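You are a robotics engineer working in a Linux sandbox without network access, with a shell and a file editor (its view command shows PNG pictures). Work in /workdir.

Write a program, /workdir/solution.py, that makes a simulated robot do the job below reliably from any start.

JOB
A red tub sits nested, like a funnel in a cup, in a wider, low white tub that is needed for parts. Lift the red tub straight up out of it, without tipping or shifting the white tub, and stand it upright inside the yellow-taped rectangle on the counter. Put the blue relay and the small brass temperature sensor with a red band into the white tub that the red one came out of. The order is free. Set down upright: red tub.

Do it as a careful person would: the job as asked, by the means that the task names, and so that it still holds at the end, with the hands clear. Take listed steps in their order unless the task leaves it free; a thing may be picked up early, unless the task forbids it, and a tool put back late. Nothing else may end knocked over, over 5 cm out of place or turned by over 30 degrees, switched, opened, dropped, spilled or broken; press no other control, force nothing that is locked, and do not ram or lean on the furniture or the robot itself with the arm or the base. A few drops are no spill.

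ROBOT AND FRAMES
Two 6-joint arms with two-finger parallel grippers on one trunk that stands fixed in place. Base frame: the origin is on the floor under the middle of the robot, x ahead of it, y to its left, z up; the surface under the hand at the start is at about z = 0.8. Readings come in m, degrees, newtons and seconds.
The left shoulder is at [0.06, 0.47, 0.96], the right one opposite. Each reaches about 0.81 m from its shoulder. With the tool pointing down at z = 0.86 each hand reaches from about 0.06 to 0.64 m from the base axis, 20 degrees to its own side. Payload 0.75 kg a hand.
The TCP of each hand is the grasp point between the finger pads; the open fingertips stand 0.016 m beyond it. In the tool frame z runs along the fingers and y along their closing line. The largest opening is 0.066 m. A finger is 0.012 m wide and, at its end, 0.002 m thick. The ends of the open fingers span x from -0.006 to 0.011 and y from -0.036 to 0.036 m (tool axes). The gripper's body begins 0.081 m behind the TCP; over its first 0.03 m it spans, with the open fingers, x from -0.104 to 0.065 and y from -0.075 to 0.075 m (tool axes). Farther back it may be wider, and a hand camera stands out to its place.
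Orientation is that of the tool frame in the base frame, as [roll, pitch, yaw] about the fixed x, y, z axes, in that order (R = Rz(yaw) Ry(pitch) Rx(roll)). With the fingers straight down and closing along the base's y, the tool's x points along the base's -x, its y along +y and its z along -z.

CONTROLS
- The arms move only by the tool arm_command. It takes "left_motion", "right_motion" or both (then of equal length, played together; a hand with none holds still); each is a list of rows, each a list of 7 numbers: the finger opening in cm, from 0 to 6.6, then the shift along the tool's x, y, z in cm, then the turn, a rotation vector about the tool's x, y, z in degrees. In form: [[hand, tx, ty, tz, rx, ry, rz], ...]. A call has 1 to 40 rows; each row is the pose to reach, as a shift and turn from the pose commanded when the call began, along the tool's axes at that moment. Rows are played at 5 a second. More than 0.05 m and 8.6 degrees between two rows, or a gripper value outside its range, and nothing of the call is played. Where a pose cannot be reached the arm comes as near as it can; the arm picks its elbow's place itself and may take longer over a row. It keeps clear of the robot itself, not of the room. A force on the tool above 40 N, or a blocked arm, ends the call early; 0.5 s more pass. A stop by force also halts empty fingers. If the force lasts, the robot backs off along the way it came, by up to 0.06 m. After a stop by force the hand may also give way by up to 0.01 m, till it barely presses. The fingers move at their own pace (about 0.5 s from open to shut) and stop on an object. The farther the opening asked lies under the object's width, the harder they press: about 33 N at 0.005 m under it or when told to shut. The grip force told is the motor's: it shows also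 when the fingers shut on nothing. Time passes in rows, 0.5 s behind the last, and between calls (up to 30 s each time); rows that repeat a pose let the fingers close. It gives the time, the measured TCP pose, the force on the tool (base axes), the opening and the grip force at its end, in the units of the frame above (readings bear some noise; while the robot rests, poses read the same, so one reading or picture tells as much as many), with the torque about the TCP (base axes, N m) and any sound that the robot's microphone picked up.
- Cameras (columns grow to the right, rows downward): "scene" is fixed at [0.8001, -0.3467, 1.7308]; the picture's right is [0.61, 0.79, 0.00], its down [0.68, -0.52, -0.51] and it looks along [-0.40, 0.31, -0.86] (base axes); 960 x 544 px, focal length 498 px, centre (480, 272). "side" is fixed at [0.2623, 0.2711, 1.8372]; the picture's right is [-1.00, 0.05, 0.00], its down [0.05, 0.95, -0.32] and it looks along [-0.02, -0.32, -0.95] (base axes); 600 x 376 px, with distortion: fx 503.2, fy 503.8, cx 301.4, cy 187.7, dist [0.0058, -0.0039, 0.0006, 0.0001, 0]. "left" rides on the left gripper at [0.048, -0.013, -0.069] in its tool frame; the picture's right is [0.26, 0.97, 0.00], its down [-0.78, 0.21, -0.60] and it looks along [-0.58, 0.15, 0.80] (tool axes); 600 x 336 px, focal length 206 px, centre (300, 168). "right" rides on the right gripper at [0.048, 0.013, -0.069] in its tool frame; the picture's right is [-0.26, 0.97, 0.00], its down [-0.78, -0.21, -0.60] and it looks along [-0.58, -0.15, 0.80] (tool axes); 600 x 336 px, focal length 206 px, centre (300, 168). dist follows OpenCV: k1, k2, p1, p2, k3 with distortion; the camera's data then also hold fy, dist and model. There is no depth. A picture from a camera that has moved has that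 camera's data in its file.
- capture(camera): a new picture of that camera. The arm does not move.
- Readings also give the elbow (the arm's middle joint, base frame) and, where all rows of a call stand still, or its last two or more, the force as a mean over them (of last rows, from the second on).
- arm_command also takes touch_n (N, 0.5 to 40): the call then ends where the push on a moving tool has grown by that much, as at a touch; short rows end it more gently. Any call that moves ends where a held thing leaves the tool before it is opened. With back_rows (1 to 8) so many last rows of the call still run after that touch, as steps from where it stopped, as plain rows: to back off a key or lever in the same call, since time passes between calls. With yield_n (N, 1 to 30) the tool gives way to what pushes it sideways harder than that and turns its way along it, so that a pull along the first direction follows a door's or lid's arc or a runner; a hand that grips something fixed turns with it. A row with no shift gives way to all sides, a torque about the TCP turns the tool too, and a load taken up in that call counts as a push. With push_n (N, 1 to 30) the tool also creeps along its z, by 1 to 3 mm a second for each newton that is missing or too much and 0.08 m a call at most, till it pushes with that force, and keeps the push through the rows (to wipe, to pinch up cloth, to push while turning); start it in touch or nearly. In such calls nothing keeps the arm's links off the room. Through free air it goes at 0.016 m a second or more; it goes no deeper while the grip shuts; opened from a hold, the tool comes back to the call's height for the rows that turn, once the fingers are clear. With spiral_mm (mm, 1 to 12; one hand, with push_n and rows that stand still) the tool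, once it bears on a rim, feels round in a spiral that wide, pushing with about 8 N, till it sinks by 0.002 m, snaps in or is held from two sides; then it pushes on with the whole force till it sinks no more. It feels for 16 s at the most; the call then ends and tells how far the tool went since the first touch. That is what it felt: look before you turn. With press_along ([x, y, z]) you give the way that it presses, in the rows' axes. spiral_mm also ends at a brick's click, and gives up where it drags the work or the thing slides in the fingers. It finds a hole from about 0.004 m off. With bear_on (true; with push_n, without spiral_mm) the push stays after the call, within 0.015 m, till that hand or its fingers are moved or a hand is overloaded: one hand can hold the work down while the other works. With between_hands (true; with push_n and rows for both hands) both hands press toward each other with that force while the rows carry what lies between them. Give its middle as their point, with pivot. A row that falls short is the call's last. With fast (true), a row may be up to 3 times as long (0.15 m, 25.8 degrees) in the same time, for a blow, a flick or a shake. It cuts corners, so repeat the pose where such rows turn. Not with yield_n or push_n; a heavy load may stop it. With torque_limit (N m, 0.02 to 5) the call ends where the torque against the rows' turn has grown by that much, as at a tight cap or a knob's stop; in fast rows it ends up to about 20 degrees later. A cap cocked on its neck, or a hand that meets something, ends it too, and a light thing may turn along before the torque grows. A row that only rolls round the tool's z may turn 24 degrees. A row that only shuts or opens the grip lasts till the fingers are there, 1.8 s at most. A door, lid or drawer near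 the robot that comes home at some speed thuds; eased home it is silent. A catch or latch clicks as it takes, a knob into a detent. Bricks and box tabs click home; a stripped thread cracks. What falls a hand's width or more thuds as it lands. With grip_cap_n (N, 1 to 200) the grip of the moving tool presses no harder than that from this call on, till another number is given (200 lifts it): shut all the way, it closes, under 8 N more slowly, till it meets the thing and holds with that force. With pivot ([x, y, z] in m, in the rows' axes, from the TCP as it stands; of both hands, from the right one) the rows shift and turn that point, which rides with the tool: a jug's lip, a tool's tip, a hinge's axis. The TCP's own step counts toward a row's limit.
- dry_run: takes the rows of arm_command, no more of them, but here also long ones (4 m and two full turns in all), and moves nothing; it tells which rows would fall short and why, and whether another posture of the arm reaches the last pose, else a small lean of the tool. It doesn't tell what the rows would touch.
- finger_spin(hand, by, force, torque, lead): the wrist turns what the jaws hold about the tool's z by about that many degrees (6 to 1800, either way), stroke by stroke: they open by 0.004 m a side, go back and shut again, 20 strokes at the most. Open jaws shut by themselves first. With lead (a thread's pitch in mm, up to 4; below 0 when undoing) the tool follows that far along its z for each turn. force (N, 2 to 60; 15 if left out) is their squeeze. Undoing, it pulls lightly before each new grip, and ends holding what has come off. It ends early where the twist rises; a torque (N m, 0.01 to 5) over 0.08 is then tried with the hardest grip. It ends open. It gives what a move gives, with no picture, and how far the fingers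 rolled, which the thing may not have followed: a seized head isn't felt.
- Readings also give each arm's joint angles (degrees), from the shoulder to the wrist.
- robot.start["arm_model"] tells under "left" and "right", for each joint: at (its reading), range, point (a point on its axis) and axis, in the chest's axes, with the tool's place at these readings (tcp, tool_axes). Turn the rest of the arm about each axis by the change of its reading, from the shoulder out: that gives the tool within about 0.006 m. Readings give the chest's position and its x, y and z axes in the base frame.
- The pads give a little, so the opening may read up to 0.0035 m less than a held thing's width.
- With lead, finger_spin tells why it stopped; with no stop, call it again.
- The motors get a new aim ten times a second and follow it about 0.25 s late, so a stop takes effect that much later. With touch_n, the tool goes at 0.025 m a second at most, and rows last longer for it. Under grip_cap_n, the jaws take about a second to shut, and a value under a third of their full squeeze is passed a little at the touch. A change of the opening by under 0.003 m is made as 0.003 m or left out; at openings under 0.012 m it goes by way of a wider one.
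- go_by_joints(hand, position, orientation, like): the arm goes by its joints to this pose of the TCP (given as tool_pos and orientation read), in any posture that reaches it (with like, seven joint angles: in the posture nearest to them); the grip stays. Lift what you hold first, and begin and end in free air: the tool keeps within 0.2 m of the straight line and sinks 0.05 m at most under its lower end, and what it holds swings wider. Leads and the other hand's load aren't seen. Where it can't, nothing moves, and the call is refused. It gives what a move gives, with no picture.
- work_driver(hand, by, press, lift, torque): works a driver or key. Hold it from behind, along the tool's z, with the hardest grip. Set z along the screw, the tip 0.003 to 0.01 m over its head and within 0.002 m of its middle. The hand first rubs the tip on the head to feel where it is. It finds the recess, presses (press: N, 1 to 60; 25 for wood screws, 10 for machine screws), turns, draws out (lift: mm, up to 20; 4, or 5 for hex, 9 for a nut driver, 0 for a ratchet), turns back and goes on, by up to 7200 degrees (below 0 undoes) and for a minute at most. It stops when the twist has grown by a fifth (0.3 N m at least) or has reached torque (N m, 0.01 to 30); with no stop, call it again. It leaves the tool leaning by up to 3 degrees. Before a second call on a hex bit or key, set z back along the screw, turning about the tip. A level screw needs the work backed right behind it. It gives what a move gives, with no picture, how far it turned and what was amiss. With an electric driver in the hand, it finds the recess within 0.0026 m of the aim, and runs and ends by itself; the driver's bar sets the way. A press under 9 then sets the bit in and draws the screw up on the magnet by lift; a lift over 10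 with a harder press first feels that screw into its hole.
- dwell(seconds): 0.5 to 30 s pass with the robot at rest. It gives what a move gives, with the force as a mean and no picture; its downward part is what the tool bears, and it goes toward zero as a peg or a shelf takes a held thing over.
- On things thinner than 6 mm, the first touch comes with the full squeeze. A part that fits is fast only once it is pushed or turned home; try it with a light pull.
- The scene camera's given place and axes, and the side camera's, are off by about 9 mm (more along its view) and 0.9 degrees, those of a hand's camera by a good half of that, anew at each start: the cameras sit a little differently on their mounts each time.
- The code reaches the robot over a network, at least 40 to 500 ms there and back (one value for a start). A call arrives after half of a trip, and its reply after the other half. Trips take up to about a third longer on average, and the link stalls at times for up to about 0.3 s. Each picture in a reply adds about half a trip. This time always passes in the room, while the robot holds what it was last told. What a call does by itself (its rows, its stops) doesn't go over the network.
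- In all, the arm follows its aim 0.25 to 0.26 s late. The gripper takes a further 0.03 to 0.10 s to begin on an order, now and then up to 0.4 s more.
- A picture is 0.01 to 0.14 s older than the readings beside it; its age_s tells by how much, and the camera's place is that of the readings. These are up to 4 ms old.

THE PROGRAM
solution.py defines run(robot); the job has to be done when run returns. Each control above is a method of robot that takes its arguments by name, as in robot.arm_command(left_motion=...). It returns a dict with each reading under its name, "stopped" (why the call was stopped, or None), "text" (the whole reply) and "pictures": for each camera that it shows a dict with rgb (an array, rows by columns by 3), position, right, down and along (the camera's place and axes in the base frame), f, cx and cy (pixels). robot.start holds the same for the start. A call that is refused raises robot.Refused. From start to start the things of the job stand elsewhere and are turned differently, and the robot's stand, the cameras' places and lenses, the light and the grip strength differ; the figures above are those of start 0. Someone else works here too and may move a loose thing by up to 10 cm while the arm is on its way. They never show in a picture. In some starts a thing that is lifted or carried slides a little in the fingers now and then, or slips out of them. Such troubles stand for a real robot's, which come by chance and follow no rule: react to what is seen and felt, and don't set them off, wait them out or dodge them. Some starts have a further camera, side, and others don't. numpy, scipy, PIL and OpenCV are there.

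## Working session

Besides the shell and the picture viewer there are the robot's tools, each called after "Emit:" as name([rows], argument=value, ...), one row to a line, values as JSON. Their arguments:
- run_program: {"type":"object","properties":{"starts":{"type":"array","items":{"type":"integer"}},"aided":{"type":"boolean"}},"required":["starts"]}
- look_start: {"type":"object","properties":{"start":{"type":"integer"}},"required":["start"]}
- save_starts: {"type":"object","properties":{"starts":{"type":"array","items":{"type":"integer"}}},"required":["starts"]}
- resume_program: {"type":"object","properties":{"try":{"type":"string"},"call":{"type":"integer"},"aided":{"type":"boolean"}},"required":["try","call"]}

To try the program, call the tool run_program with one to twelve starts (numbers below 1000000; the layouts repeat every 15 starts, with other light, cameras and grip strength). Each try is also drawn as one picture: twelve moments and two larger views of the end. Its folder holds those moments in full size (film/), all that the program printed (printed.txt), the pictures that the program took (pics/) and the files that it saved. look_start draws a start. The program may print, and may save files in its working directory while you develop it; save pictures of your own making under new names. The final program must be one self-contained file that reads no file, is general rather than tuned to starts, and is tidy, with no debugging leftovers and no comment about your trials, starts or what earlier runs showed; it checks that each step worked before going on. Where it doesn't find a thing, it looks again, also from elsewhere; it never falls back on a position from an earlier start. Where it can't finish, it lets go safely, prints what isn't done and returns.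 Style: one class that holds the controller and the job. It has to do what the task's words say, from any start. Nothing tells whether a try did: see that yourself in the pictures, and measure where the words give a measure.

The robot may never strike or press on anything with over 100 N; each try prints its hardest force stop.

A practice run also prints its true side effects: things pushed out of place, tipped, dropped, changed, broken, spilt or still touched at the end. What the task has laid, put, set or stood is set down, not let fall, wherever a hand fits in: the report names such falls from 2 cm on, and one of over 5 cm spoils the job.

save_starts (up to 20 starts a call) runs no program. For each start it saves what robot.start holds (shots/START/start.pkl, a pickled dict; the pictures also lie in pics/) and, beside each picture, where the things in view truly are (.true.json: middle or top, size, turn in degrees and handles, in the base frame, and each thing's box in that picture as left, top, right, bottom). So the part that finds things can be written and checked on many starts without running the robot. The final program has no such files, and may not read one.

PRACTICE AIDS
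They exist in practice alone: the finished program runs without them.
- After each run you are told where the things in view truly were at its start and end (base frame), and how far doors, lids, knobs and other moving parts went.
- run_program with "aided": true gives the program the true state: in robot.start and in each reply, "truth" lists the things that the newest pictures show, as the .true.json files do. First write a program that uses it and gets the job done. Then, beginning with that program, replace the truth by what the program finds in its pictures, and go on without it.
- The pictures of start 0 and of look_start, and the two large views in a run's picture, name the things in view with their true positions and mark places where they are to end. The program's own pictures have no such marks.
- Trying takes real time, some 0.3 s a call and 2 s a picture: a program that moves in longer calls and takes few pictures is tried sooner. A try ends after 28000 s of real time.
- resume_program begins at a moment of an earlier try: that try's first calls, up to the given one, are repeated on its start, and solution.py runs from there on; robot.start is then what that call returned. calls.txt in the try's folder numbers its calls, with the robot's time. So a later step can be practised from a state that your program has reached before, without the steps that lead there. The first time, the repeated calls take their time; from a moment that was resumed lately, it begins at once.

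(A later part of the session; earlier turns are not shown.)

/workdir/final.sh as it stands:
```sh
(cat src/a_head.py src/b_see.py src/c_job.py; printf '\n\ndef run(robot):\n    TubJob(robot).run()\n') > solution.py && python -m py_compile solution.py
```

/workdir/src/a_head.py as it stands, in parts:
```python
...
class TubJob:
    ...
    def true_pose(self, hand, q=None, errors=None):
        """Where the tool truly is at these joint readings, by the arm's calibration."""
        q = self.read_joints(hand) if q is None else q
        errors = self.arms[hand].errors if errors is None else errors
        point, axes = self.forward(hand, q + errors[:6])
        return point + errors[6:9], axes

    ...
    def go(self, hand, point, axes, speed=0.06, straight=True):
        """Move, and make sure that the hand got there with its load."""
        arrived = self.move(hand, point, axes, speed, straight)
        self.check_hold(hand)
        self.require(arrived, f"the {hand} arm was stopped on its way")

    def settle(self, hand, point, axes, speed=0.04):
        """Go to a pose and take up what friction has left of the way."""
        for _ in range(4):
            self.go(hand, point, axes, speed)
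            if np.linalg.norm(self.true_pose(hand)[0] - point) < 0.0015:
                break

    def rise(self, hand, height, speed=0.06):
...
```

```bash
cd /workdir && cat dev/devlog.py dev/e4.py && sed -n 1,140p runs/022_start202/dev.txt | cut -c1-200
```

```text
import pickle, traceback, time as _time
np.set_printoptions(precision=4,suppress=True,linewidth=200)
TN={RELAY:'relay',SENSOR:'temperature sensor',RED_TUB:'tub of nuts',WHITE_TUB:'plastic tub'}
class Dev(TubJob):
    def __init__(s,robot):
        s.log=[]; s.f=open('dev.txt','w'); s.tr=robot.start.get('truth') or []; s.n=0; s.views=[]
        super().__init__(robot)
    def say(s,*a): print(f'[{s.n} {s.reading["time"]:.0f}s]',*a,file=s.f,flush=True)
    def call(s,control,**kw):
        try: r=super().call(control,**kw)
        except Exception as e: s.say('REFUSED',control,e); raise
        s.n+=1
        if r.get('truth'): s.tr=r['truth']
        if r.get('stopped'): s.say('STOPPED',r['stopped'])
        if 'sound' in r.get('text',''): s.say('TEXT',r['text'].split('chest axes')[-1][50:])
        s.log.append((control,kw,{k:v for k,v in r.items() if k!='pictures'}))
        return r
    def look(s,name):
        v=super().look(name); d=dict(vars(v)); d['rgb']=np.uint8(v.rgb.clip(0,255)); d['truth']=s.tr; d['n']=s.n
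        d['errors']=s.arms[name].errors.copy() if name in HANDS else s.fixed[name].copy(); d['tape']=s.tape; d['places']=dict(s.places); s.views.append(d); return v
    def move(s,hand,point,axes,*a,**k):
        p0=s.true_pose(hand)[0]
        r=super().move(hand,point,axes,*a,**k); p,R=s.true_pose(hand)
        s.say('  move',hand,point,'len',round(1000*np.linalg.norm(point-p0)),'miss',np.round((p-point)*1000,1),np.round(Rotation.from_matrix(R@axes.T).as_rotvec(degrees=True),1),'gap',s.gap(hand),'F',s.reading[hand+'_contact_force'],r); return r
    def thing(s,name,near=None):
        t=[x for x in s.tr if x['name']==name]
        if near is not None and t: t.sort(key=lambda x:np.linalg.norm(np.array(x.get('centre',[0,0])[:2])-near[:2]))
        return t[0] if t else None
    def brief(s,name,near):
        t=s.thing(TN[name],near); return {k:t[k] for k in('centre','yaw','tilt','foot_top_z') if k in t} if t else ''
    def match(s,*a):
        r=super().match(*a); s.best=sorted(s.best+[round(float(r[0]),2)])[::-1][:2]; return r
    def measure_sag(s,hand):
        r=super().measure_sag(hand); p=s.true_pose(hand)[0]; s.say('SAG',round(r,3),p,s.brief(RED_TUB,p)); return r
    def find(s,view,name,*a):
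        s.best=[]; r=super().find(view,name,*a); s.say('SIGHT',view.name,name,r is not None,np.round(s.best,2),r,s.brief(name,r)); return r
    def calibrate(s,hand):
        super().calibrate(hand); a=s.arms[hand]; s.say('CAL',hand,np.round(a.errors*1000,1),[len(e[1]) for e in a.finger_edges+a.tape_edges])
    def lean(s,R): return np.round(np.degrees([np.arctan2(-R[1,0],-R[0,0]),np.arcsin(-R[2,0]),np.arcsin(R[2,1])]))
    def close_in(s,name):
        g=super().close_in(name); s.say('GRASP',name,g.hand,g.point,s.lean(g.axes),g.opening,round(g.cost,2)); return g
    def set_fingers(s,hand,o):
        super().set_fingers(hand,o); s.say('FINGERS',hand,round(o,4),s.gap(hand))
        if s.tr and 0<o<0.05: s.look(hand); p=s.true_pose(hand)[0]; s.say('OPENED',[s.brief(n,p) for n in(SENSOR,RELAY,WHITE_TUB)])
    def set_down(s,hand,point,axes):
        s.say('SETDOWN',hand,point,s.lean(axes)); return super().set_down(hand,point,axes)
    def let_go(s,hand):
        if s.tr:
            s.look(hand); p=s.true_pose(hand)[0]; s.say('LETGO',s.brief(s.arms[hand].load.name,p),s.brief(WHITE_TUB,p))
        return super().let_go(hand)
    def require(s,c,m):
        if not c: s.say('FAIL',m)
        return TubJob.require(c,m)
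    def save(s): pickle.dump(dict(log=s.log,views=s.views,start={k:v for k,v in s.robot.start.items() if k!='pictures'},arms={h:s.arms[h].errors for h in HANDS},fixed=s.fixed,tape=s.tape),open('log.pkl','wb'))
def run(robot):
    j=Dev(robot)
    try: j.run()
    except Exception: print(traceback.format_exc())
    finally: j.save()
[3 5s]   move left [0.3201 0.47   1.0599] len 375 miss [-0.5  1.3 -0.5] [-1.1  0.2  0.1] gap 0.0659 F [13.2, -0.6, 7.3] True
[4 10s]   move right [ 0.3201 -0.47    1.0599] len 358 miss [-1.7 -1.2 -0.4] [ 1.2 -0.  -0.1] gap 0.0659 F [12.3, 0.4, 7.0] True
[6 10s] SIGHT side temperature sensor True [0.95 0.13] [0.3907 0.1202 0.8    1.0917] {'centre': [0.398, 0.123, 0.809], 'yaw': 62.0, 'tilt': 0, 'foot_top_z': [0.8, 0.818]}
[6 10s] SIGHT side blue relay True [0.95] [0.3746 0.055  0.8    3.9933] {'centre': [0.388, 0.052, 0.813], 'yaw': -129.0, 'tilt': 0, 'foot_top_z': [0.8, 0.826]}
[6 10s] SIGHT side red tub True [] [ 0.39  -0.102  0.8    0.   ] {'centre': [0.4, -0.1, 0.846], 'yaw': -90.0, 'tilt': 0, 'foot_top_z': [0.804, 0.889]}
[7 18s]   move right [ 0.483  -0.3161  1.1299] len 237 miss [ 0.  -1.2 -4.1] [ 0.4  0.9 -0.1] gap 0.03 F [0.2, -1.9, 5.3] True
[9 20s] FINGERS right 0.066 0.0659
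[11 28s]   move right [ 0.4447 -0.3008  1.08  ] len 62 miss [-0.1  0.7 -2. ] [ 0.1  0.5 -0.3] gap 0.0659 F [-16.8, -7.4, -10.0] True
[13 33s]   move right [ 0.3878 -0.207   1.    ] len 129 miss [0.7 2.2 1.5] [ 0.3 -0.2  0.3] gap 0.0659 F [1.4, 0.6, 5.6] True
[15 41s]   move right [ 0.4754 -0.4061  1.02  ] len 221 miss [ 0.3  0.8 -3.7] [ 0.5  0.7 -0.1] gap 0.0659 F [-4.1, -0.4, -9.1] True
[18 53s]   move right [ 0.3372 -0.1541  0.97  ] len 291 miss [ 1.   0.1 -1.1] [-0.1 -0.3  0. ] gap 0.0659 F [4.4, 4.9, 5.6] True
[19 53s] CAL right [-21.7   6.9 -13.4  87.8 -15.7 -54.3 -14.3  -8.7  -0.6  -1.6   1.3  -0.4  -3.    0.9   5.4   2.1] [84, 84, 151, 117, 130, 88]
[20 61s]   move right [ 0.3766 -0.1169  0.96  ] len 54 miss [-0.5  1.9  1.3] [-0.  -0.2 -0.1] gap 0.0659 F [-14.8, -16.1, -4.8] True
[21 61s] SIGHT right red tub True [] [ 0.3893 -0.1003  0.804   0.    ] {'centre': [0.4, -0.1, 0.846], 'yaw': -90.0, 'tilt': 0, 'foot_top_z': [0.804, 0.889]}
[21 61s] SIGHT right temperature sensor False [0.03] None {'centre': [0.398, 0.123, 0.809], 'yaw': 62.0, 'tilt': 0, 'foot_top_z': [0.8, 0.818]}
[21 61s] SIGHT right blue relay False [] None {'centre': [0.388, 0.052, 0.813], 'yaw': -129.0, 'tilt': 0, 'foot_top_z': [0.8, 0.826]}
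[22 63s]   move right [ 0.4155 -0.1205  0.96  ] len 40 miss [-0.5  0.   0.2] [ 0.1 -0.4  0.2] gap 0.0659 F [-18.1, -17.4, -6.3] True
[23 65s]   move right [ 0.4155 -0.1205  0.908 ] len 52 miss [1.  0.7 0.7] [ 0.1 -0.3 -0.1] gap 0.0659 F [3.9, 3.2, 5.0] True
[24 65s] SIGHT right red tub True [] [ 0.3901 -0.101   0.804   0.    ] {'centre': [0.4, -0.1, 0.846], 'yaw': -90.0, 'tilt': 0, 'foot_top_z': [0.804, 0.889]}
[25 67s]   move right [ 0.4162 -0.1212  0.9   ] len 9 miss [-0.2  0.5  0.2] [ 0.1  0.1 -0.1] gap 0.0235 F [3.7, 3.7, 7.2] True
[25 67s] GRASP red tub right [ 0.4162 -0.1212  0.873 ] [48. -0.  0.] 0.024 0.01
[26 69s]   move right [ 0.4162 -0.1212  0.889 ] len 11 miss [ 0.7 -0.4 -0.5] [-0.1 -0.1  0. ] gap 0.0235 F [2.7, 4.5, 6.4] True
[27 70s] FINGERS right 0.009 0.0091
[28 70s] OPENED [{'centre': [0.398, 0.123, 0.809], 'yaw': 62.0, 'tilt': 0, 'foot_top_z': [0.8, 0.818]}, {'centre': [0.388, 0.052, 0.813], 'yaw': -129.0, 'tilt': 0, 'foot_top_z': [0.8, 0.826]}, {'centr
[29 72s]   move right [ 0.4162 -0.1212  0.873 ] len 14 miss [-0.3 -0.5 -0.7] [-0.2  0.3 -0. ] gap 0.0091 F [-0.4, 0.2, 4.7] True
[30 74s] FINGERS right 0.0 0.0036
[31 76s]   move right [ 0.4162 -0.1212  0.898 ] len 26 miss [-1.  -0.4 -6.7] [-0.7  0.7  0.3] gap 0.0036 F [2.8, 4.3, -9.3] True
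[32 76s] SAG 0.001 [ 0.4152 -0.1217  0.8913] {'centre': [0.398, -0.102, 0.865], 'yaw': -87.0, 'tilt': 2, 'foot_top_z': [0.82, 0.909]}
[33 78s]   move right [ 0.4162 -0.1212  0.923 ] len 32 miss [-1.3  1.2 -4.3] [-0.7  0.4  0.4] gap 0.0036 F [7.4, 8.5, -6.4] True
[34 78s] SAG 0.002 [ 0.415  -0.1201  0.9187] {'centre': [0.398, -0.1, 0.892], 'yaw': -87.0, 'tilt': 2, 'foot_top_z': [0.848, 0.937]}
[35 81s]   move right [ 0.4162 -0.1212  0.948 ] len 29 miss [ 0.7 -0.7 -4.8] [-0.5  0.3 -0.1] gap 0.0036 F [-1.9, -1.6, -12.0] True
[36 81s] SAG 0.004 [ 0.417  -0.1219  0.9432] {'centre': [0.4, -0.102, 0.916], 'yaw': -88.0, 'tilt': 2, 'foot_top_z': [0.871, 0.96]}
[37 83s]   move right [ 0.4162 -0.1212  0.965 ] len 22 miss [-0.7 -0.3 -4.8] [-0.5  0.4  0.1] gap 0.0036 F [-1.5, -2.3, -11.8] True
[38 83s] SAG 0.002 [ 0.4156 -0.1215  0.9602] {'centre': [0.399, -0.102, 0.933], 'yaw': -88.0, 'tilt': 2, 'foot_top_z': [0.889, 0.978]}
[39 87s]   move right [ 0.5517 -0.2898  0.965 ] len 216 miss [-0.9  1.5 -5.1] [0.2 0.6 0.2] gap 0.0036 F [-29.6, -10.2, -9.8] True
[40 87s] SAG 0.003 [ 0.5507 -0.2883  0.9599] {'centre': [0.544, -0.258, 0.932], 'yaw': -112.0, 'tilt': 2, 'foot_top_z': [0.888, 0.976]}
[40 87s] SETDOWN right [ 0.5517 -0.2898  0.8648] [24. -0.  0.]
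[41 90s]   move right [ 0.5517 -0.2898  0.8848] len 75 miss [-0.7 -0.1 -1.7] [ 0.1  0.6 -0.3] gap 0.0036 F [6.2, 2.5, 4.2] True
[42 91s]   move right [ 0.5517 -0.2898  0.8808] len 2 miss [-1.1  0.5 -4. ] [0.2 0.3 0.2] gap 0.0036 F [25.8, 9.8, -2.1] True
[43 93s]   move right [ 0.5517 -0.2898  0.8808] len 4 miss [-0.8  1.1 -3. ] [0.  0.2 0.2] gap 0.0036 F [-4.7, -2.2, -10.6] True
[44 94s]   move right [ 0.5517 -0.2898  0.8808] len 3 miss [-0.4  0.1 -3. ] [-0.1  0.2 -0. ] gap 0.0036 F [-3.5, -1.5, -10.7] True
[45 95s]   move right [ 0.5517 -0.2898  0.8808] len 3 miss [-0.2  0.  -2.6] [-0.1  0.2 -0. ] gap 0.0036 F [-6.5, -1.6, -10.8] True
[46 96s]   move right [ 0.5517 -0.2898  0.8768] len 1 miss [-0.2 -0.1 -1. ] [ 0.  -0.  -0.1] gap 0.0036 F [24.8, 10.3, -2.1] True
[47 98s]   move right [ 0.5517 -0.2898  0.8728] len 3 miss [-0.2 -1.  -1.6] [-0.2  0.1 -0. ] gap 0.0036 F [-11.7, -5.3, -0.1] True
[48 99s]   move right [ 0.5517 -0.2898  0.8688] len 3 miss [ 0.3 -0.8  2.3] [-0.1  0.  -0.1] gap 0.0036 F [-1.6, -2.6, 5.2] True
[49 100s]   move right [ 0.5517 -0.2898  0.8648] len 6 miss [ 1.3 -0.3  5.3] [-0.  -0.3 -0.1] gap 0.0036 F [5.8, 1.0, 8.8] True
[50 100s] LETGO {'centre': [0.545, -0.26, 0.843], 'yaw': -111.0, 'tilt': 1, 'foot_top_z': [0.8, 0.886]} {'centre': [0.4, -0.1, 0.834], 'yaw': -90.0, 'tilt': 0, 'foot_top_z': [0.8, 0.867]}
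[51 102s] FINGERS right 0.0196 0.0197
[52 102s] OPENED [{'centre': [0.398, 0.123, 0.809], 'yaw': 62.0, 'tilt': 0, 'foot_top_z': [0.8, 0.818]}, {'centre': [0.595, -0.093, 0.813], 'yaw': -70.0, 'tilt': 0, 'foot_top_z': [0.8, 0.826]}, {'cent
[53 106s]   move right [ 0.553  -0.2901  0.9151] len 50 miss [-0.1  0.2 -1.6] [-0.1  0.3  0.2] gap 0.0197 F [-3.1, -0.6, -9.4] True
[54 108s]   move right [ 0.5529 -0.29    0.96  ] len 47 miss [ 0.9  0.1 -0.7] [-0.  -0.2 -0.2] gap 0.0197 F [-8.5, -3.2, -0.6] True
[55 110s]   move right [ 0.5197 -0.2691  0.96  ] len 40 miss [ 0.3  0.2 -0.8] [ 0.  -0.1  0.2] gap 0.0659 F [25.8, 12.4, 4.5] True
[56 110s] SIGHT right red tub True [] [ 0.5365 -0.2605  0.8     0.    ] {'centre': [0.546, -0.26, 0.843], 'yaw': -111.0, 'tilt': 0, 'foot_top_z': [0.8, 0.885]}
[56 110s] SIGHT right temperature sensor False [] None {'centre': [0.398, 0.123, 0.809], 'yaw': 62.0, 'tilt': 0, 'foot_top_z': [0.8, 0.818]}
[56 110s] SIGHT right blue relay False [] None {'centre': [0.388, 0.052, 0.813], 'yaw': -129.0, 'tilt': 0, 'foot_top_z': [0.8, 0.826]}
[57 113s]   move right [ 0.3768 -0.1159  0.96  ] len 210 miss [0.4 0.2 2.7] [ 0.3 -0.2 -0.2] gap 0.0659 F [16.1, 18.5, 2.7] True
[58 113s] SIGHT right white tub True [] [ 0.3891 -0.1008  0.8     0.    ] {'centre': [0.4, -0.1, 0.834], 'yaw': -90.0, 'tilt': 0, 'foot_top_z': [0.8, 0.867]}
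[58 113s] SIGHT right temperature sensor False [] None {'centre': [0.398, 0.123, 0.809], 'yaw': 62.0, 'tilt': 0, 'foot_top_z': [0.8, 0.818]}
[58 113s] SIGHT right blue relay False [] None {'centre': [0.388, 0.052, 0.813], 'yaw': -129.0, 'tilt': 0, 'foot_top_z': [0.8, 0.826]}
[59 120s]   move right [ 0.3201 -0.47    1.0599] len 372 miss [-2.6 -1.   1.4] [ 0.6 -0.6 -0.3] gap 0.0659 F [12.4, 1.1, 5.1] True
[60 125s]   move left [0.483  0.3161 1.1299] len 236 miss [-0.7  1.  -4.3] [-0.8  0.8 -0. ] gap 0.03 F [1.9, 1.4, 7.7] True
[62 127s] FINGERS left 0.066 0.0659
[64 135s]   move left [0.3604 0.0092 1.08  ] len 334 miss [-1.9 -1.5 -0.7] [ 0.1 -0.2  0.1] gap 0.0659 F [-12.1, 20.5, -10.1] True
[66 137s]   move left [ 0.3106 -0.0196  1.    ] len 92 miss [-0.7 -1.9 -1. ] [ 0.1 -0.3 -0.2] gap 0.0659 F [-0.3, 1.9, 2.9] True
[68 142s]   move left [0.4069 0.0432 1.02  ] len 121 miss [-1.9 -2.5 -0.8] [ 0.   0.3 -0.2] gap 0.0659 F [-4.9, 5.2, -7.8] True
[70 148s]   move left [ 0.2759 -0.0359  0.97  ] len 158 miss [ 1.1 -0.5 -1.4] [-0.2 -0.1 -0.1] gap 0.0659 F [0.9, -2.3, 4.3] True
[71 148s] CAL left [  2.3   4.  -34.9 -18.9   1.1 -78.1 -16.7   4.5  -6.4  -9.5   7.4  10.2   4.1  -4.4  10.2   6.3] [67, 56, 127, 122, 134, 107]
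[72 152s]   move left [0.377  0.1348 0.96  ] len 198 miss [-0.9 -1.  -0.7] [-0.3  0.2  0.3] gap 0.0659 F [15.8, -16.2, 2.4] True
[73 152s] SIGHT left temperature sensor True [0.91] [0.3935 0.1199 0.8    1.0892] {'centre': [0.398, 0.123, 0.809], 'yaw': 62.0, 'tilt': 0, 'foot_top_z': [0.8, 0.818]}
[73 152s] SIGHT left blue relay True [0.93] [0.3771 0.0565 0.8    4.0708] {'centre': [0.388, 0.052, 0.813], 'yaw': -129.0, 'tilt': 0, 'foot_top_z': [0.8, 0.826]}
[74 157s]   move left [0.3955 0.1188 0.96  ] len 24 miss [ 0.3 -0.4 -0.7] [-0.   0.2 -0.1] gap 0.037 F [-7.4, 6.8, 0.3] True
[75 160s]   move left [0.3955 0.1188 0.854 ] len 105 miss [ 1.7 -0.8  3. ] [ 0.  -0.2  0.5] gap 0.037 F [4.4, -3.5, 6.2] True
[76 160s] SIGHT left temperature sensor True [0.86] [0.3925 0.1193 0.8    1.0718] {'centre': [0.398, 0.123, 0.809], 'yaw': 62.0, 'tilt': 0, 'foot_top_z': [0.8, 0.818]}
[77 165s]   move left [0.3945 0.1182 0.846 ] len 11 miss [-0.3 -1.4  2.3] [-0.2  0.2 -0.1] gap 0.037 F [3.9, -4.0, 5.7] True
[78 166s]   move left [0.3945 0.1182 0.846 ] len 3 miss [-1.  -0.6 -1.6] [-0.2  0.1 -0.1] gap 0.037 F [4.9, -4.4, 5.4] True
[79 167s]   move left [0.3945 0.1182 0.846 ] len 2 miss [-0.6  0.5 -1.3] [ 0.1 -0.  -0.1] gap 0.037 F [-10.3, 11.8, 0.0] True
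[80 168s]   move left [0.3945 0.1182 0.846 ] len 2 miss [-0.6 -0.2  0. ] [0.1 0.1 0. ] gap 0.037 F [-13.8, 13.6, -0.8] True
[80 168s] GRASP temperature sensor left [0.3945 0.1182 0.819 ] [-29.  -0.   0.] 0.037000000000000005 0.76
[81 170s]   move left [0.3945 0.1182 0.819 ] len 27 miss [ 0.4 -1.   1.5] [-0.2 -0.2 -0. ] gap 0.037 F [3.2, -3.3, 5.8] True
[82 172s]   move left [0.3945 0.1182 0.819 ] len 2 miss [-0.  -0.6  0.6] [-0.1 -0.  -0. ] gap 0.037 F [2.2, -2.9, 3.5] True
[83 173s] FINGERS left 0.0 0.0195
[84 176s]   move left [0.3945 0.1182 0.854 ] len 35 miss [-0.1 -0.3 -3.9] [ 0.3  0.3 -0. ] gap 0.0195 F [-1.2, 1.4, -9.6] True
[85 179s]   move left [0.3944 0.1178 0.925 ] len 75 miss [-0.5  0.6 -2.8] [0.  0.1 0.1] gap 0.0195 F [-1.7, 0.6, -10.7] True
[86 181s]   move left [ 0.3336 -0.0027  0.925 ] len 135 miss [1.2 0.1 0.3] [ 0.3 -0.2  0.2] gap 0.0195 F [-15.9, 26.9, -5.3] True
[87 184s]   move left [ 0.3336 -0.0027  0.8545] len 71 miss [-0.2  0.2  2.4] [ 0.4 -0.4 -0.1] gap 0.0195 F [2.8, -5.1, 4.6] True
[87 184s] SETDOWN left [ 0.3336 -0.0027  0.8195] [-29.   0.  -0.]
[88 185s]   move left [ 0.3336 -0.0027  0.8395] len 17 miss [-1.2 -0.8  1.1] [-0.2 -0.3 -0. ] gap 0.0195 F [3.9, -5.4, 4.9] True
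[89 186s]   move left [ 0.3336 -0.0027  0.8355] len 5 miss [-0.2 -0.5 -1.5] [ 0.   0.2 -0. ] gap 0.0195 F [-11.3, 18.2, 0.9] True
[90 188s]   move left [ 0.3336 -0.0027  0.8355] len 2 miss [ 0.  -0.9 -1.7] [-0.1  0.2 -0. ] gap 0.0195 F [11.9, -22.8, -3.9] True
[91 189s]   move left [ 0.3336 -0.0027  0.8355] len 2 miss [ 0.   0.5 -2.5] [ 0.2  0.2 -0. ] gap 0.0195 F [15.5, -26.3, -4.3] True
[92 190s]   move left [ 0.3336 -0.0027  0.8355] len 3 miss [ 0.2  1.2 -2.5] [ 0.3 -0.2 -0. ] gap 0.0195 F [14.6, -22.4, -5.3] True
[93 191s]   move left [ 0.3336 -0.0027  0.8315] len 2 miss [ 0.7 -1.2  1.3] [-0.4 -0.5 -0. ] gap 0.0195 F [-1.8, 3.5, 4.7] True
[94 193s]   move left [ 0.3336 -0.0027  0.8275] len 6 miss [-0.2 -0.6  2.5] [-0.1 -0.1 -0. ] gap 0.0195 F [-8.8, 13.9, 1.9] True
[95 194s]   move left [ 0.3336 -0.0027  0.8235] len 7 miss [-0.1 -1.2  1.4] [-0.2 -0.1  0. ] gap 0.0195 F [0.1, -0.9, 4.5] True
[96 196s]   move left [ 0.3336 -0.0027  0.8195] len 6 miss [ 0.1 -1.   1.5] [-0.1 -0.1  0. ] gap 0.0195 F [0.0, -0.1, 4.4] True
[97 196s] LETGO {'centre': [0.342, 0.002, 0.81], 'yaw': 61.0, 'tilt': 1, 'foot_top_z': [0.801, 0.819]} {'centre': [0.4, -0.1, 0.834], 'yaw': -90.0, 'tilt': 0, 'foot_top_z': [0.8, 0.867]}
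[98 198s] FINGERS left 0.0355 0.0356
[99 198s] OPENED [{'centre': [0.342, 0.003, 0.809], 'yaw': 61.0, 'tilt': 0, 'foot_top_z': [0.8, 0.818]}, {'centre': [0.388, 0.052, 0.813], 'yaw': -129.0, 'tilt': 0, 'foot_top_z': [0.8, 0.826]}, {'cent
[100 201s]   move left [ 0.3337 -0.0037  0.866 ] len 46 miss [ 0.4  0.2 -2.6] [ 0.1  0.2 -0.1] gap 0.0356 F [0.1, -0.8, -8.6] True
[101 205s]   move left [ 0.334  -0.0036  0.96  ] len 97 miss [-0.6  0.4 -3.3] [ 0.4  0.2 -0.1] gap 0.0356 F [-1.8, 3.4, -9.0] True
[102 210s]   move left [0.3201 0.47   1.0599] len 484 miss [-1.6  0.2  2.8] [-0.9 -1.3 -0.2] gap 0.0356 F [8.3, -0.8, 2.4] True
[103 214s]   move right [ 0.3758 -0.1157  0.96  ] len 375 miss [ 0.9 -1.6  3.8] [ 0.1 -0.6  0. ] gap 0.0659 F [-14.0, -15.5, -4.3] True
[104 214s] SIGHT right white tub True [] [ 0.389  -0.1009  0.8     0.    ] {'centre': [0.4, -0.1, 0.834], 'yaw': -90.0, 'tilt': 0, 'foot_top_z': [0.8, 0.867]}
[104 214s] SIGHT right temperature sensor True [0.8] [ 0.3348 -0.0003  0.8     1.048 ] {'centre': [0.342, 0.003, 0.809], 'yaw': 61.0, 'tilt': 0, 'foot_top_z': [0.8, 0.818]}
[104 214s] SIGHT right blue relay False [] None {'centre': [0.388, 0.052, 0.813], 'yaw': -129.0, 'tilt': 0, 'foot_top_z': [0.8, 0.826]}
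[105 221s]   move right [ 0.3247 -0.0176  0.96  ] len 113 miss [-0.2 -0.2  2.2] [ 0.  -0.5 -0.2] gap 0.0659 F [-14.2, -26.0, -7.0] True
[106 221s] SIGHT right temperature sensor True [0.93] [0.3335 0.0006 0.8    1.0985] {'centre': [0.342, 0.003, 0.809], 'yaw': 61.0, 'tilt': 0, 'foot_top_z': [0.8, 0.818]}
[106 221s] SIGHT right blue relay True [0.95] [0.3717 0.0552 0.8    4.0204] {'centre': [0.388, 0.052, 0.813], 'yaw': -129.0, 'tilt': 0, 'foot_top_z': [0.8, 0.826]}
[107 232s]   move right [ 0.3355 -0.0005  0.96  ] len 21 miss [-0.4  4.2  0.9] [ 0.3 -0.3 -0. ] gap 0.037 F [-7.9, -14.2, -2.9] True
[108 235s]   move right [ 0.3355 -0.0005  0.854 ] len 107 miss [0.3 3.1 3.2] [ 0.5 -0.3  0.1] gap 0.037 F [1.3, 3.8, 5.3] True
[109 235s] SIGHT right temperature sensor True [0.87] [ 0.3335 -0.      0.8     1.0867] {'centre': [0.342, 0.003, 0.809], 'yaw': 61.0, 'tilt': 0, 'foot_top_z': [0.8, 0.818]}
[110 240s]   move right [ 0.3356 -0.0011  0.846 ] len 12 miss [-0.3  2.   1.4] [ 0.1 -0.2 -0.1] gap 0.037 F [-1.5, -2.1, 3.0] True
[111 242s]   move right [ 0.3356 -0.0011  0.846 ] len 2 miss [ 0.3  0.2 -0.1] [-0.1  0.  -0.2] gap 0.037 F [8.3, 12.7, -2.2] True
[111 242s] GRASP temperature sensor right [ 0.3356 -0.0011  0.819 ] [-28.  -0.   0.] 0.037000000000000005 0.1
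[112 244s]   move right [ 0.3356 -0.0011  0.819 ] len 27 miss [ 0.9 -0.4  0.6] [-0.  -0.2 -0. ] gap 0.037 F [4.2, 5.8, 5.6] True
[113 245s] FINGERS right 0.0 0.0195
[114 248s]   move right [ 0.3356 -0.0011  0.854 ] len 34 miss [-0.7 -1.7 -4.7] [-0.6  0.4  0.1] gap 0.0195 F [-2.9, -4.5, -8.6] True
[115 253s]   move right [ 0.3348 -0.0028  0.925 ] len 76 miss [ 0.5  0.  -0.8] [-0.2 -0.1  0.1] gap 0.0195 F [-1.6, -5.2, -9.7] True
[116 259s]   move right [ 0.3991 -0.1069  0.925 ] len 122 miss [ 0.4 -1.5 -0.6] [-0.2 -0.1  0.2] gap 0.0169 F [9.7, 14.2, -2.4] True
[117 259s] SIGHT right white tub True [] [ 0.3891 -0.1004  0.8     0.    ] {'centre': [0.4, -0.1, 0.834], 'yaw': -90.0, 'tilt': 0, 'foot_top_z': [0.8, 0.867]}
[118 261s]   move right [ 0.3992 -0.1064  0.915 ] len 10 miss [-0.9  0.3  1.7] [ 0.1 -0.2  0.1] gap 0.0169 F [3.2, 4.8, 5.7] True
[119 262s]   move right [ 0.3992 -0.1064  0.915 ] len 2 miss [-1.3  0.2 -0.7] [-0.2  0.1  0.1] gap 0.0169 F [-12.8, -16.5, -4.0] True
[119 262s] SETDOWN right [ 0.3992 -0.1064  0.8354] [ 49.   4. -12.]
[120 265s]   move right [ 0.3992 -0.1064  0.8554] len 59 miss [ 0.3 -0.3  0.4] [-0.2 -0.2  0.1] gap 0.0169 F [3.5, 5.0, 5.1] True
[121 266s]   move right [ 0.3992 -0.1064  0.8514] len 4 miss [-0.2  0.  -0.5] [-0.  0.  0.] gap 0.0169 F [3.6, 6.1, 4.5] True
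[122 267s]   move right [ 0.3992 -0.1064  0.8474] len 4 miss [-0.6  0.2 -0.1] [0.  0.1 0.1] gap 0.0169 F [2.6, 3.7, 5.9] True
[123 269s]   move right [ 0.3992 -0.1064  0.8434] len 4 miss [ 0.1 -0.3  0.1] [-0.1  0.2  0.1] gap 0.0169 F [0.5, 1.0, 5.3] True
[124 270s]   move right [ 0.3992 -0.1064  0.8394] len 4 miss [-0.3  0.6  0. ] [ 0.3 -0.   0. ] gap 0.0169 F [4.0, 5.1, 4.9] True
[125 272s]   move right [ 0.3992 -0.1064  0.8354] len 4 miss [-0.9  0.2 -0.9] [-0.   0.3  0.1] gap 0.0169 F [-3.4, -4.7, 3.8] True
[126 272s] LETGO {'centre': [0.408, -0.111, 0.818], 'yaw': 135.0, 'tilt': 45, 'foot_top_z': [0.803, 0.833]} {'centre': [0.4, -0.1, 0.834], 'yaw': -90.0, 'tilt': 0, 'foot_top_z': [0.8, 0.867]}
[127 273s] FINGERS right 0.024 0.0239
[128 273s] OPENED [{'centre': [0.41, -0.108, 0.813], 'yaw': 140.0, 'tilt': 60, 'foot_top_z': [0.799, 0.827]}, {'centre': [0.388, 0.052, 0.813], 'yaw': -129.0, 'tilt': 0, 'foot_top_z': [0.8, 0.826]}, {
[129 275s]   move right [ 0.3983 -0.1062  0.8525] len 18 miss [-0. -0.  1.] [ 0.3 -0.1  0.1] gap 0.0239 F [0.9, 0.9, -7.9] True
[130 277s] FINGERS right 0.0115 0.0111
[131 277s] OPENED [{'centre': [0.41, -0.108, 0.813], 'yaw': 140.0, 'tilt': 60, 'foot_top_z': [0.799, 0.827]}, {'centre': [0.388, 0.052, 0.813], 'yaw': -129.0, 'tilt': 0, 'foot_top_z': [0.8, 0.826]}, {
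[132 280s]   move right [ 0.3983 -0.1062  0.8795] len 26 miss [-0.1 -0.6 -0.4] [-0.  0. -0.] gap 0.0111 F [-1.8, -3.6, -8.5] True
[133 283s]   move right [ 0.3983 -0.1067  0.96  ] len 81 miss [-0.2 -0.1  0.1] [ 0.2  0.1 -0.1] gap 0.0111 F [-2.3, -1.9, -9.7] True
[134 285s]   move right [ 0.3758 -0.1153  0.96  ] len 24 miss [ 0.3 -1.5 -0.9] [-0.3  0.2  0.1] gap 0.0659 F [16.1, 18.1, 1.3] True
[135 285s] SIGHT right white tub True [] [ 0.3889 -0.1008  0.8     0.    ] {'centre': [0.4, -0.1, 0.834], 'yaw': -90.0, 'tilt': 0, 'foot_top_z': [0.8, 0.867]}
[135 285s] SIGHT right temperature sensor True [0.89] [ 0.4028 -0.1053  0.8     2.4393] {'centre': [0.41, -0.108, 0.813], 'yaw': 140.0, 'tilt': 60, 'foot_top_z': [0.799, 0.827]}
```

```bash
cd /workdir && cat > dev/st.py <<'EOF'
import re,glob,sys,numpy as np
tot=0;bad=0
for f in sorted(sum([glob.glob(f'runs/{p}*/dev.txt') for p in sys.argv[1:]],[])):
    seq=[];last=None
    def flush():
        global tot,bad
        if len(seq)>=2:
            tot+=1
            if np.linalg.norm(seq[-1][0])>3.0:
                bad+=1
                print(f,last)
                for m,l in seq: print('    ',l)
    for line in open(f):
        m=re.search(r'move (\w+) (\[.*?\]) len (\d+) miss \[(.*?)\]',line)
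        if not m: continue
        key=(m.group(1),m.group(2))
        if key!=last: flush(); seq=[]; last=key
        seq.append((np.array(m.group(4).split(),float),line.strip().split('len')[0][:12]+line.strip().split('len')[1]))
    flush()
print(tot,bad)
EOF
python dev/st.py 018 019 020 022 | cut -c1-140 | tail -150
```

```text
runs/019_start1/dev.txt ('right', '[ 0.6071 -0.3556  0.8798]')
     [43 105s]    3 miss [3.1 1.  3.2] [ 0.3 -0.4 -0. ] gap 0.003 F [-12.9, -2.6, -8.2] True
     [44 106s]    5 miss [ 0.   1.4 -0.9] [-0.  -0.1 -0. ] gap 0.003 F [22.6, 4.3, -0.1] True
     [45 107s]    2 miss [-2.6  0.6 -4.7] [0.2 0.6 0.1] gap 0.003 F [23.3, 5.2, -3.1] True
     [46 109s]    5 miss [-3.1 -1.5 -4.5] [-0.2  0.9 -0.1] gap 0.003 F [-7.6, -0.8, -9.6] True
runs/019_start24/dev.txt ('right', '[0.3477 0.0855 0.8556]')
     [146 382s]   8 miss [ 2.8 -1.6 -1.4] [-0.3 -0.3  0.1] gap 0.0437 F [5.4, 7.0, 4.8] True
     [147 383s]   3 miss [ 1.3 -1.1 -1.1] [-0.3  0.1  0. ] gap 0.0437 F [7.8, 12.8, -3.8] True
     [148 385s]   2 miss [-1.8 -0.6 -6.5] [-0.4  0.3 -0.2] gap 0.0437 F [17.9, 29.3, -1.2] True
     [149 386s]   7 miss [-0.7 -1.4 -3.1] [-0.5  0.3 -0.1] gap 0.0437 F [1.3, 2.4, -6.7] True
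runs/019_start32/dev.txt ('right', '[0.3111 0.0437 0.846 ]')
     [81 213s]    6 miss [-2.9 -2.9 -7.8] [-1.   0.7  0. ] gap 0.0371 F [-2.7, -4.8, 3.7] True
     [82 214s]    9 miss [ 2.1  0.5 -0.8] [-0.1 -0.1 -0.2] gap 0.0371 F [8.2, 21.0, -0.7] True
     [83 216s]    2 miss [-1.5 -1.  -6.1] [-0.4  0.4  0.1] gap 0.0371 F [12.0, 25.5, -0.4] True
     [84 217s]    6 miss [-1.5 -1.1 -6.2] [-0.4  0.5  0.1] gap 0.0371 F [6.4, 14.8, -3.4] True
runs/019_start32/dev.txt ('right', '[ 0.467  -0.1069  0.915 ]')
     [91 236s]    2 miss [ 0.2 -0.8 -4.4] [-0.5  0.2 -0.2] gap 0.0195 F [15.3, 17.9, 0.3] True
     [92 237s]    4 miss [-0.1 -0.1 -5. ] [-0.2  0.3 -0.1] gap 0.0195 F [7.3, 9.0, -3.1] True
     [93 239s]    5 miss [-0.2 -0.1 -4.9] [-0.2  0.3 -0.1] gap 0.0195 F [2.4, 4.6, -5.4] True
     [94 240s]    5 miss [-0.1 -0.1 -5. ] [-0.2  0.3 -0.1] gap 0.0195 F [3.5, 3.8, -5.2] True
runs/019_start32/dev.txt ('right', '[ 0.4666 -0.1069  0.8496]')
     [104 256s]   19 miss [ -1.7  -2.  -10.4] [-0.9  0.8 -0.1] gap 0.0246 F [1.5, 1.7, -8.8] True
     [105 258s]   11 miss [-0.7 -0.4 -8.1] [-0.3  0.5  0.3] gap 0.0246 F [8.1, 10.4, -5.6] True
     [106 260s]   8 miss [-1.2 -1.4 -7. ] [-0.7  0.7 -0. ] gap 0.0246 F [-3.1, -2.4, -7.2] True
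     [107 261s]   7 miss [-1.7 -2.3 -8.5] [-0.7  0.7 -0.2] gap 0.0246 F [12.6, 14.3, -3.8] True
runs/019_start32/dev.txt ('right', '[ 0.4511 -0.0907  0.915 ]')
     [184 460s]   3 miss [-0.1 -1.2 -4. ] [-0.6  0.1 -0.2] gap 0.0269 F [16.8, 15.4, -0.1] True
     [185 461s]   4 miss [ 0.2 -1.  -2.9] [-0.1  0.4 -0. ] gap 0.0269 F [1.0, 1.4, -5.2] True
     [186 462s]   3 miss [-0.1 -0.7 -3.2] [-0.3  0.2 -0. ] gap 0.0269 F [4.0, 3.1, -5.4] True
     [187 464s]   3 miss [-0.4 -0.1 -3.1] [-0.3  0.3  0. ] gap 0.0269 F [2.7, -0.5, -5.1] True
runs/019_start32/dev.txt ('right', '[ 0.451  -0.0908  0.8606]')
     [200 484s]   18 miss [-1.2 -0.9 -8.3] [-0.1  0.4 -0.1] gap 0.032 F [-0.4, 0.2, -9.1] True
     [201 486s]   8 miss [ 0.2 -1.1 -3.8] [-0.5  0.4  0.1] gap 0.032 F [-3.4, -1.6, -7.3] True
     [202 487s]   4 miss [ 0.  -1.3 -6.4] [-0.5  0.3 -0.2] gap 0.032 F [16.1, 13.2, -4.2] True
     [203 489s]   7 miss [-1.4 -0.6 -6.8] [-0.3  0.6 -0.1] gap 0.032 F [17.2, 13.9, -4.6] True
runs/019_start33/dev.txt ('right', '[ 0.3747 -0.0078  0.858 ]')
     [179 416s]   14 miss [-0.3  1.8  1.7] [ 0.3 -0.2  0.2] gap 0.0439 F [3.8, 6.4, 7.2] True
     [180 417s]   2 miss [-1.1  0.1 -2. ] [-0.3  0.1  0.2] gap 0.0439 F [4.3, 8.1, 3.8] True
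     [181 419s]   2 miss [-1.1 -1.3 -3.3] [-0.4  0.3  0.2] gap 0.0439 F [8.3, 12.5, -3.3] True
     [182 420s]   4 miss [-0.6 -1.4 -3.3] [-0.5  0.2 -0.2] gap 0.0439 F [7.2, 10.9, -3.3] True
runs/019_start33/dev.txt ('right', '[ 0.494  -0.0893  0.915 ]')
     [190 439s]   7 miss [ 0.5 -0.6 -2. ] [-0.1  0.2 -0.2] gap 0.0268 F [23.4, 20.1, 1.6] True
     [191 440s]   2 miss [-0.7 -0.8 -6.4] [-0.1  0.3  0.1] gap 0.0268 F [19.2, 15.6, -0.6] True
     [192 441s]   6 miss [0.3 0.2 2. ] [-0.1  0.   0.2] gap 0.0268 F [-8.2, -5.7, -8.4] True
     [193 443s]   2 miss [-0.3  0.6 -3.4] [-0.   0.1 -0.4] gap 0.0268 F [25.5, 19.1, 1.4] True
runs/020_start36/dev.txt ('right', '[ 0.3232 -0.0024  0.846 ]')
     [77 176s]    5 miss [-0.3 -0.6 -2.9] [-0.2  0.4 -0.1] gap 0.0368 F [1.7, 3.2, 6.2] True
     [78 178s]    3 miss [-0.9 -0.7 -3.5] [-0.4  0.2 -0. ] gap 0.0368 F [11.2, 17.4, -2.0] True
     [79 179s]    4 miss [-0.9 -0.7 -3.6] [-0.4  0.2 -0. ] gap 0.0368 F [7.7, 12.4, -2.1] True
     [80 180s]    4 miss [-0.7 -0.4 -3.6] [-0.3  0.1 -0. ] gap 0.0368 F [3.8, 6.3, -3.5] True
runs/020_start36/dev.txt ('right', '[ 0.4076 -0.1368  0.8511]')
     [101 216s]   18 miss [-1.6 -0.3 -4.9] [-0.4  0.7  0.1] gap 0.024 F [0.3, 0.9, -9.2] True
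     [102 218s]   5 miss [-0.5 -0.5 -5.5] [-0.2  0.5  0.1] gap 0.024 F [11.0, 11.9, -4.4] True
     [103 219s]   6 miss [ 0.1 -2.6 -5.8] [-0.6  0.3  0. ] gap 0.024 F [8.7, 8.7, -7.3] True
     [104 221s]   6 miss [-1.2 -0.4 -3.8] [-0.4  0.7 -0.2] gap 0.024 F [-0.4, -0.4, -9.6] True
runs/020_start36/dev.txt ('right', '[ 0.3914 -0.1259  0.858 ]')
     [170 362s]   18 miss [-1.5 -0.7 -5.7] [-0.3  0.8  0.3] gap 0.0308 F [0.4, -0.2, -9.9] True
     [171 364s]   6 miss [-1.1 -0.1 -4.6] [-0.3  0.4  0.3] gap 0.0308 F [3.8, 1.6, -5.9] True
     [172 365s]   5 miss [ 0.2  0.7 -4.5] [-0.5 -0.  -0.2] gap 0.0308 F [-1.0, -1.3, -9.0] True
     [173 367s]   5 miss [-1.9  0.  -5.3] [-0.3  0.6 -0.2] gap 0.0308 F [12.8, 11.5, -6.0] True
runs/020_start37/dev.txt ('right', '[ 0.5746 -0.2893  0.8808]')
     [40 98s]   m 3 miss [-1.3  0.7 -3.9] [-0.1  0.5 -0.1] gap 0.0036 F [25.2, 12.3, -2.5] True
     [41 99s]   m 4 miss [-1.3  0.2 -5.5] [-0.1  0.5 -0.1] gap 0.0036 F [7.7, 4.3, -7.6] True
     [42 101s]    6 miss [ 0.4 -1.1 -1.8] [-0.2  0.4 -0. ] gap 0.0036 F [8.4, 2.4, -8.1] True
     [43 102s]    2 miss [-0.7 -1.1 -4.2] [-0.3  0.5  0.1] gap 0.0036 F [25.5, 9.7, -2.5] True
runs/020_start37/dev.txt ('right', '[ 0.3447 -0.0056  0.8461]')
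     [102 253s]   10 miss [-0.8  0.9  1.7] [-0.1 -0.3  0.4] gap 0.037 F [3.8, 6.5, 5.8] True
     [103 255s]   2 miss [-1.4 -0.3 -1.6] [-0.3 -0.2  0.5] gap 0.037 F [4.3, 7.3, 5.8] True
     [104 256s]   2 miss [-1.5 -0.  -1.8] [-0.2  0.   0.3] gap 0.037 F [-9.1, -18.1, -0.8] True
     [105 258s]   2 miss [1.7 1.2 3.2] [ 0.3  0.  -0.2] gap 0.037 F [-5.7, -9.9, -6.0] True
90 14
```

```bash
cd /workdir && python - <<'EOF'
p='src/a_head.py'
s=open(p).read()
old='''        """Go to a pose and take up what friction has left of the way."""
        for _ in range(4):
            self.go(hand, point, axes, speed)
            if np.linalg.norm(self.true_pose(hand)[0] - point) < 0.0015:
                break
'''
new='''        """Go to a pose and take up what friction has left of the way, asking for less with each try."""
        for tolerance in np.linspace(0.002, 0.004, 5):
            self.go(hand, point, axes, speed)
            if np.linalg.norm(self.true_pose(hand)[0] - point) < tolerance:
                break
'''
assert s.count(old)==1
open(p,'w').write(s.replace(old,new))
EOF
sh final.sh && diff solution.py final_v1.py; cp solution.py final_v2.py
```

```text
251,252c251,252
<         """Go to a pose and take up what friction has left of the way, asking for less with each try."""
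<         for tolerance in np.linspace(0.002, 0.004, 5):
---
>         """Go to a pose and take up what friction has left of the way."""
>         for _ in range(4):
254c254
<             if np.linalg.norm(self.true_pose(hand)[0] - point) < tolerance:
---
>             if np.linalg.norm(self.true_pose(hand)[0] - point) < 0.0015:
```

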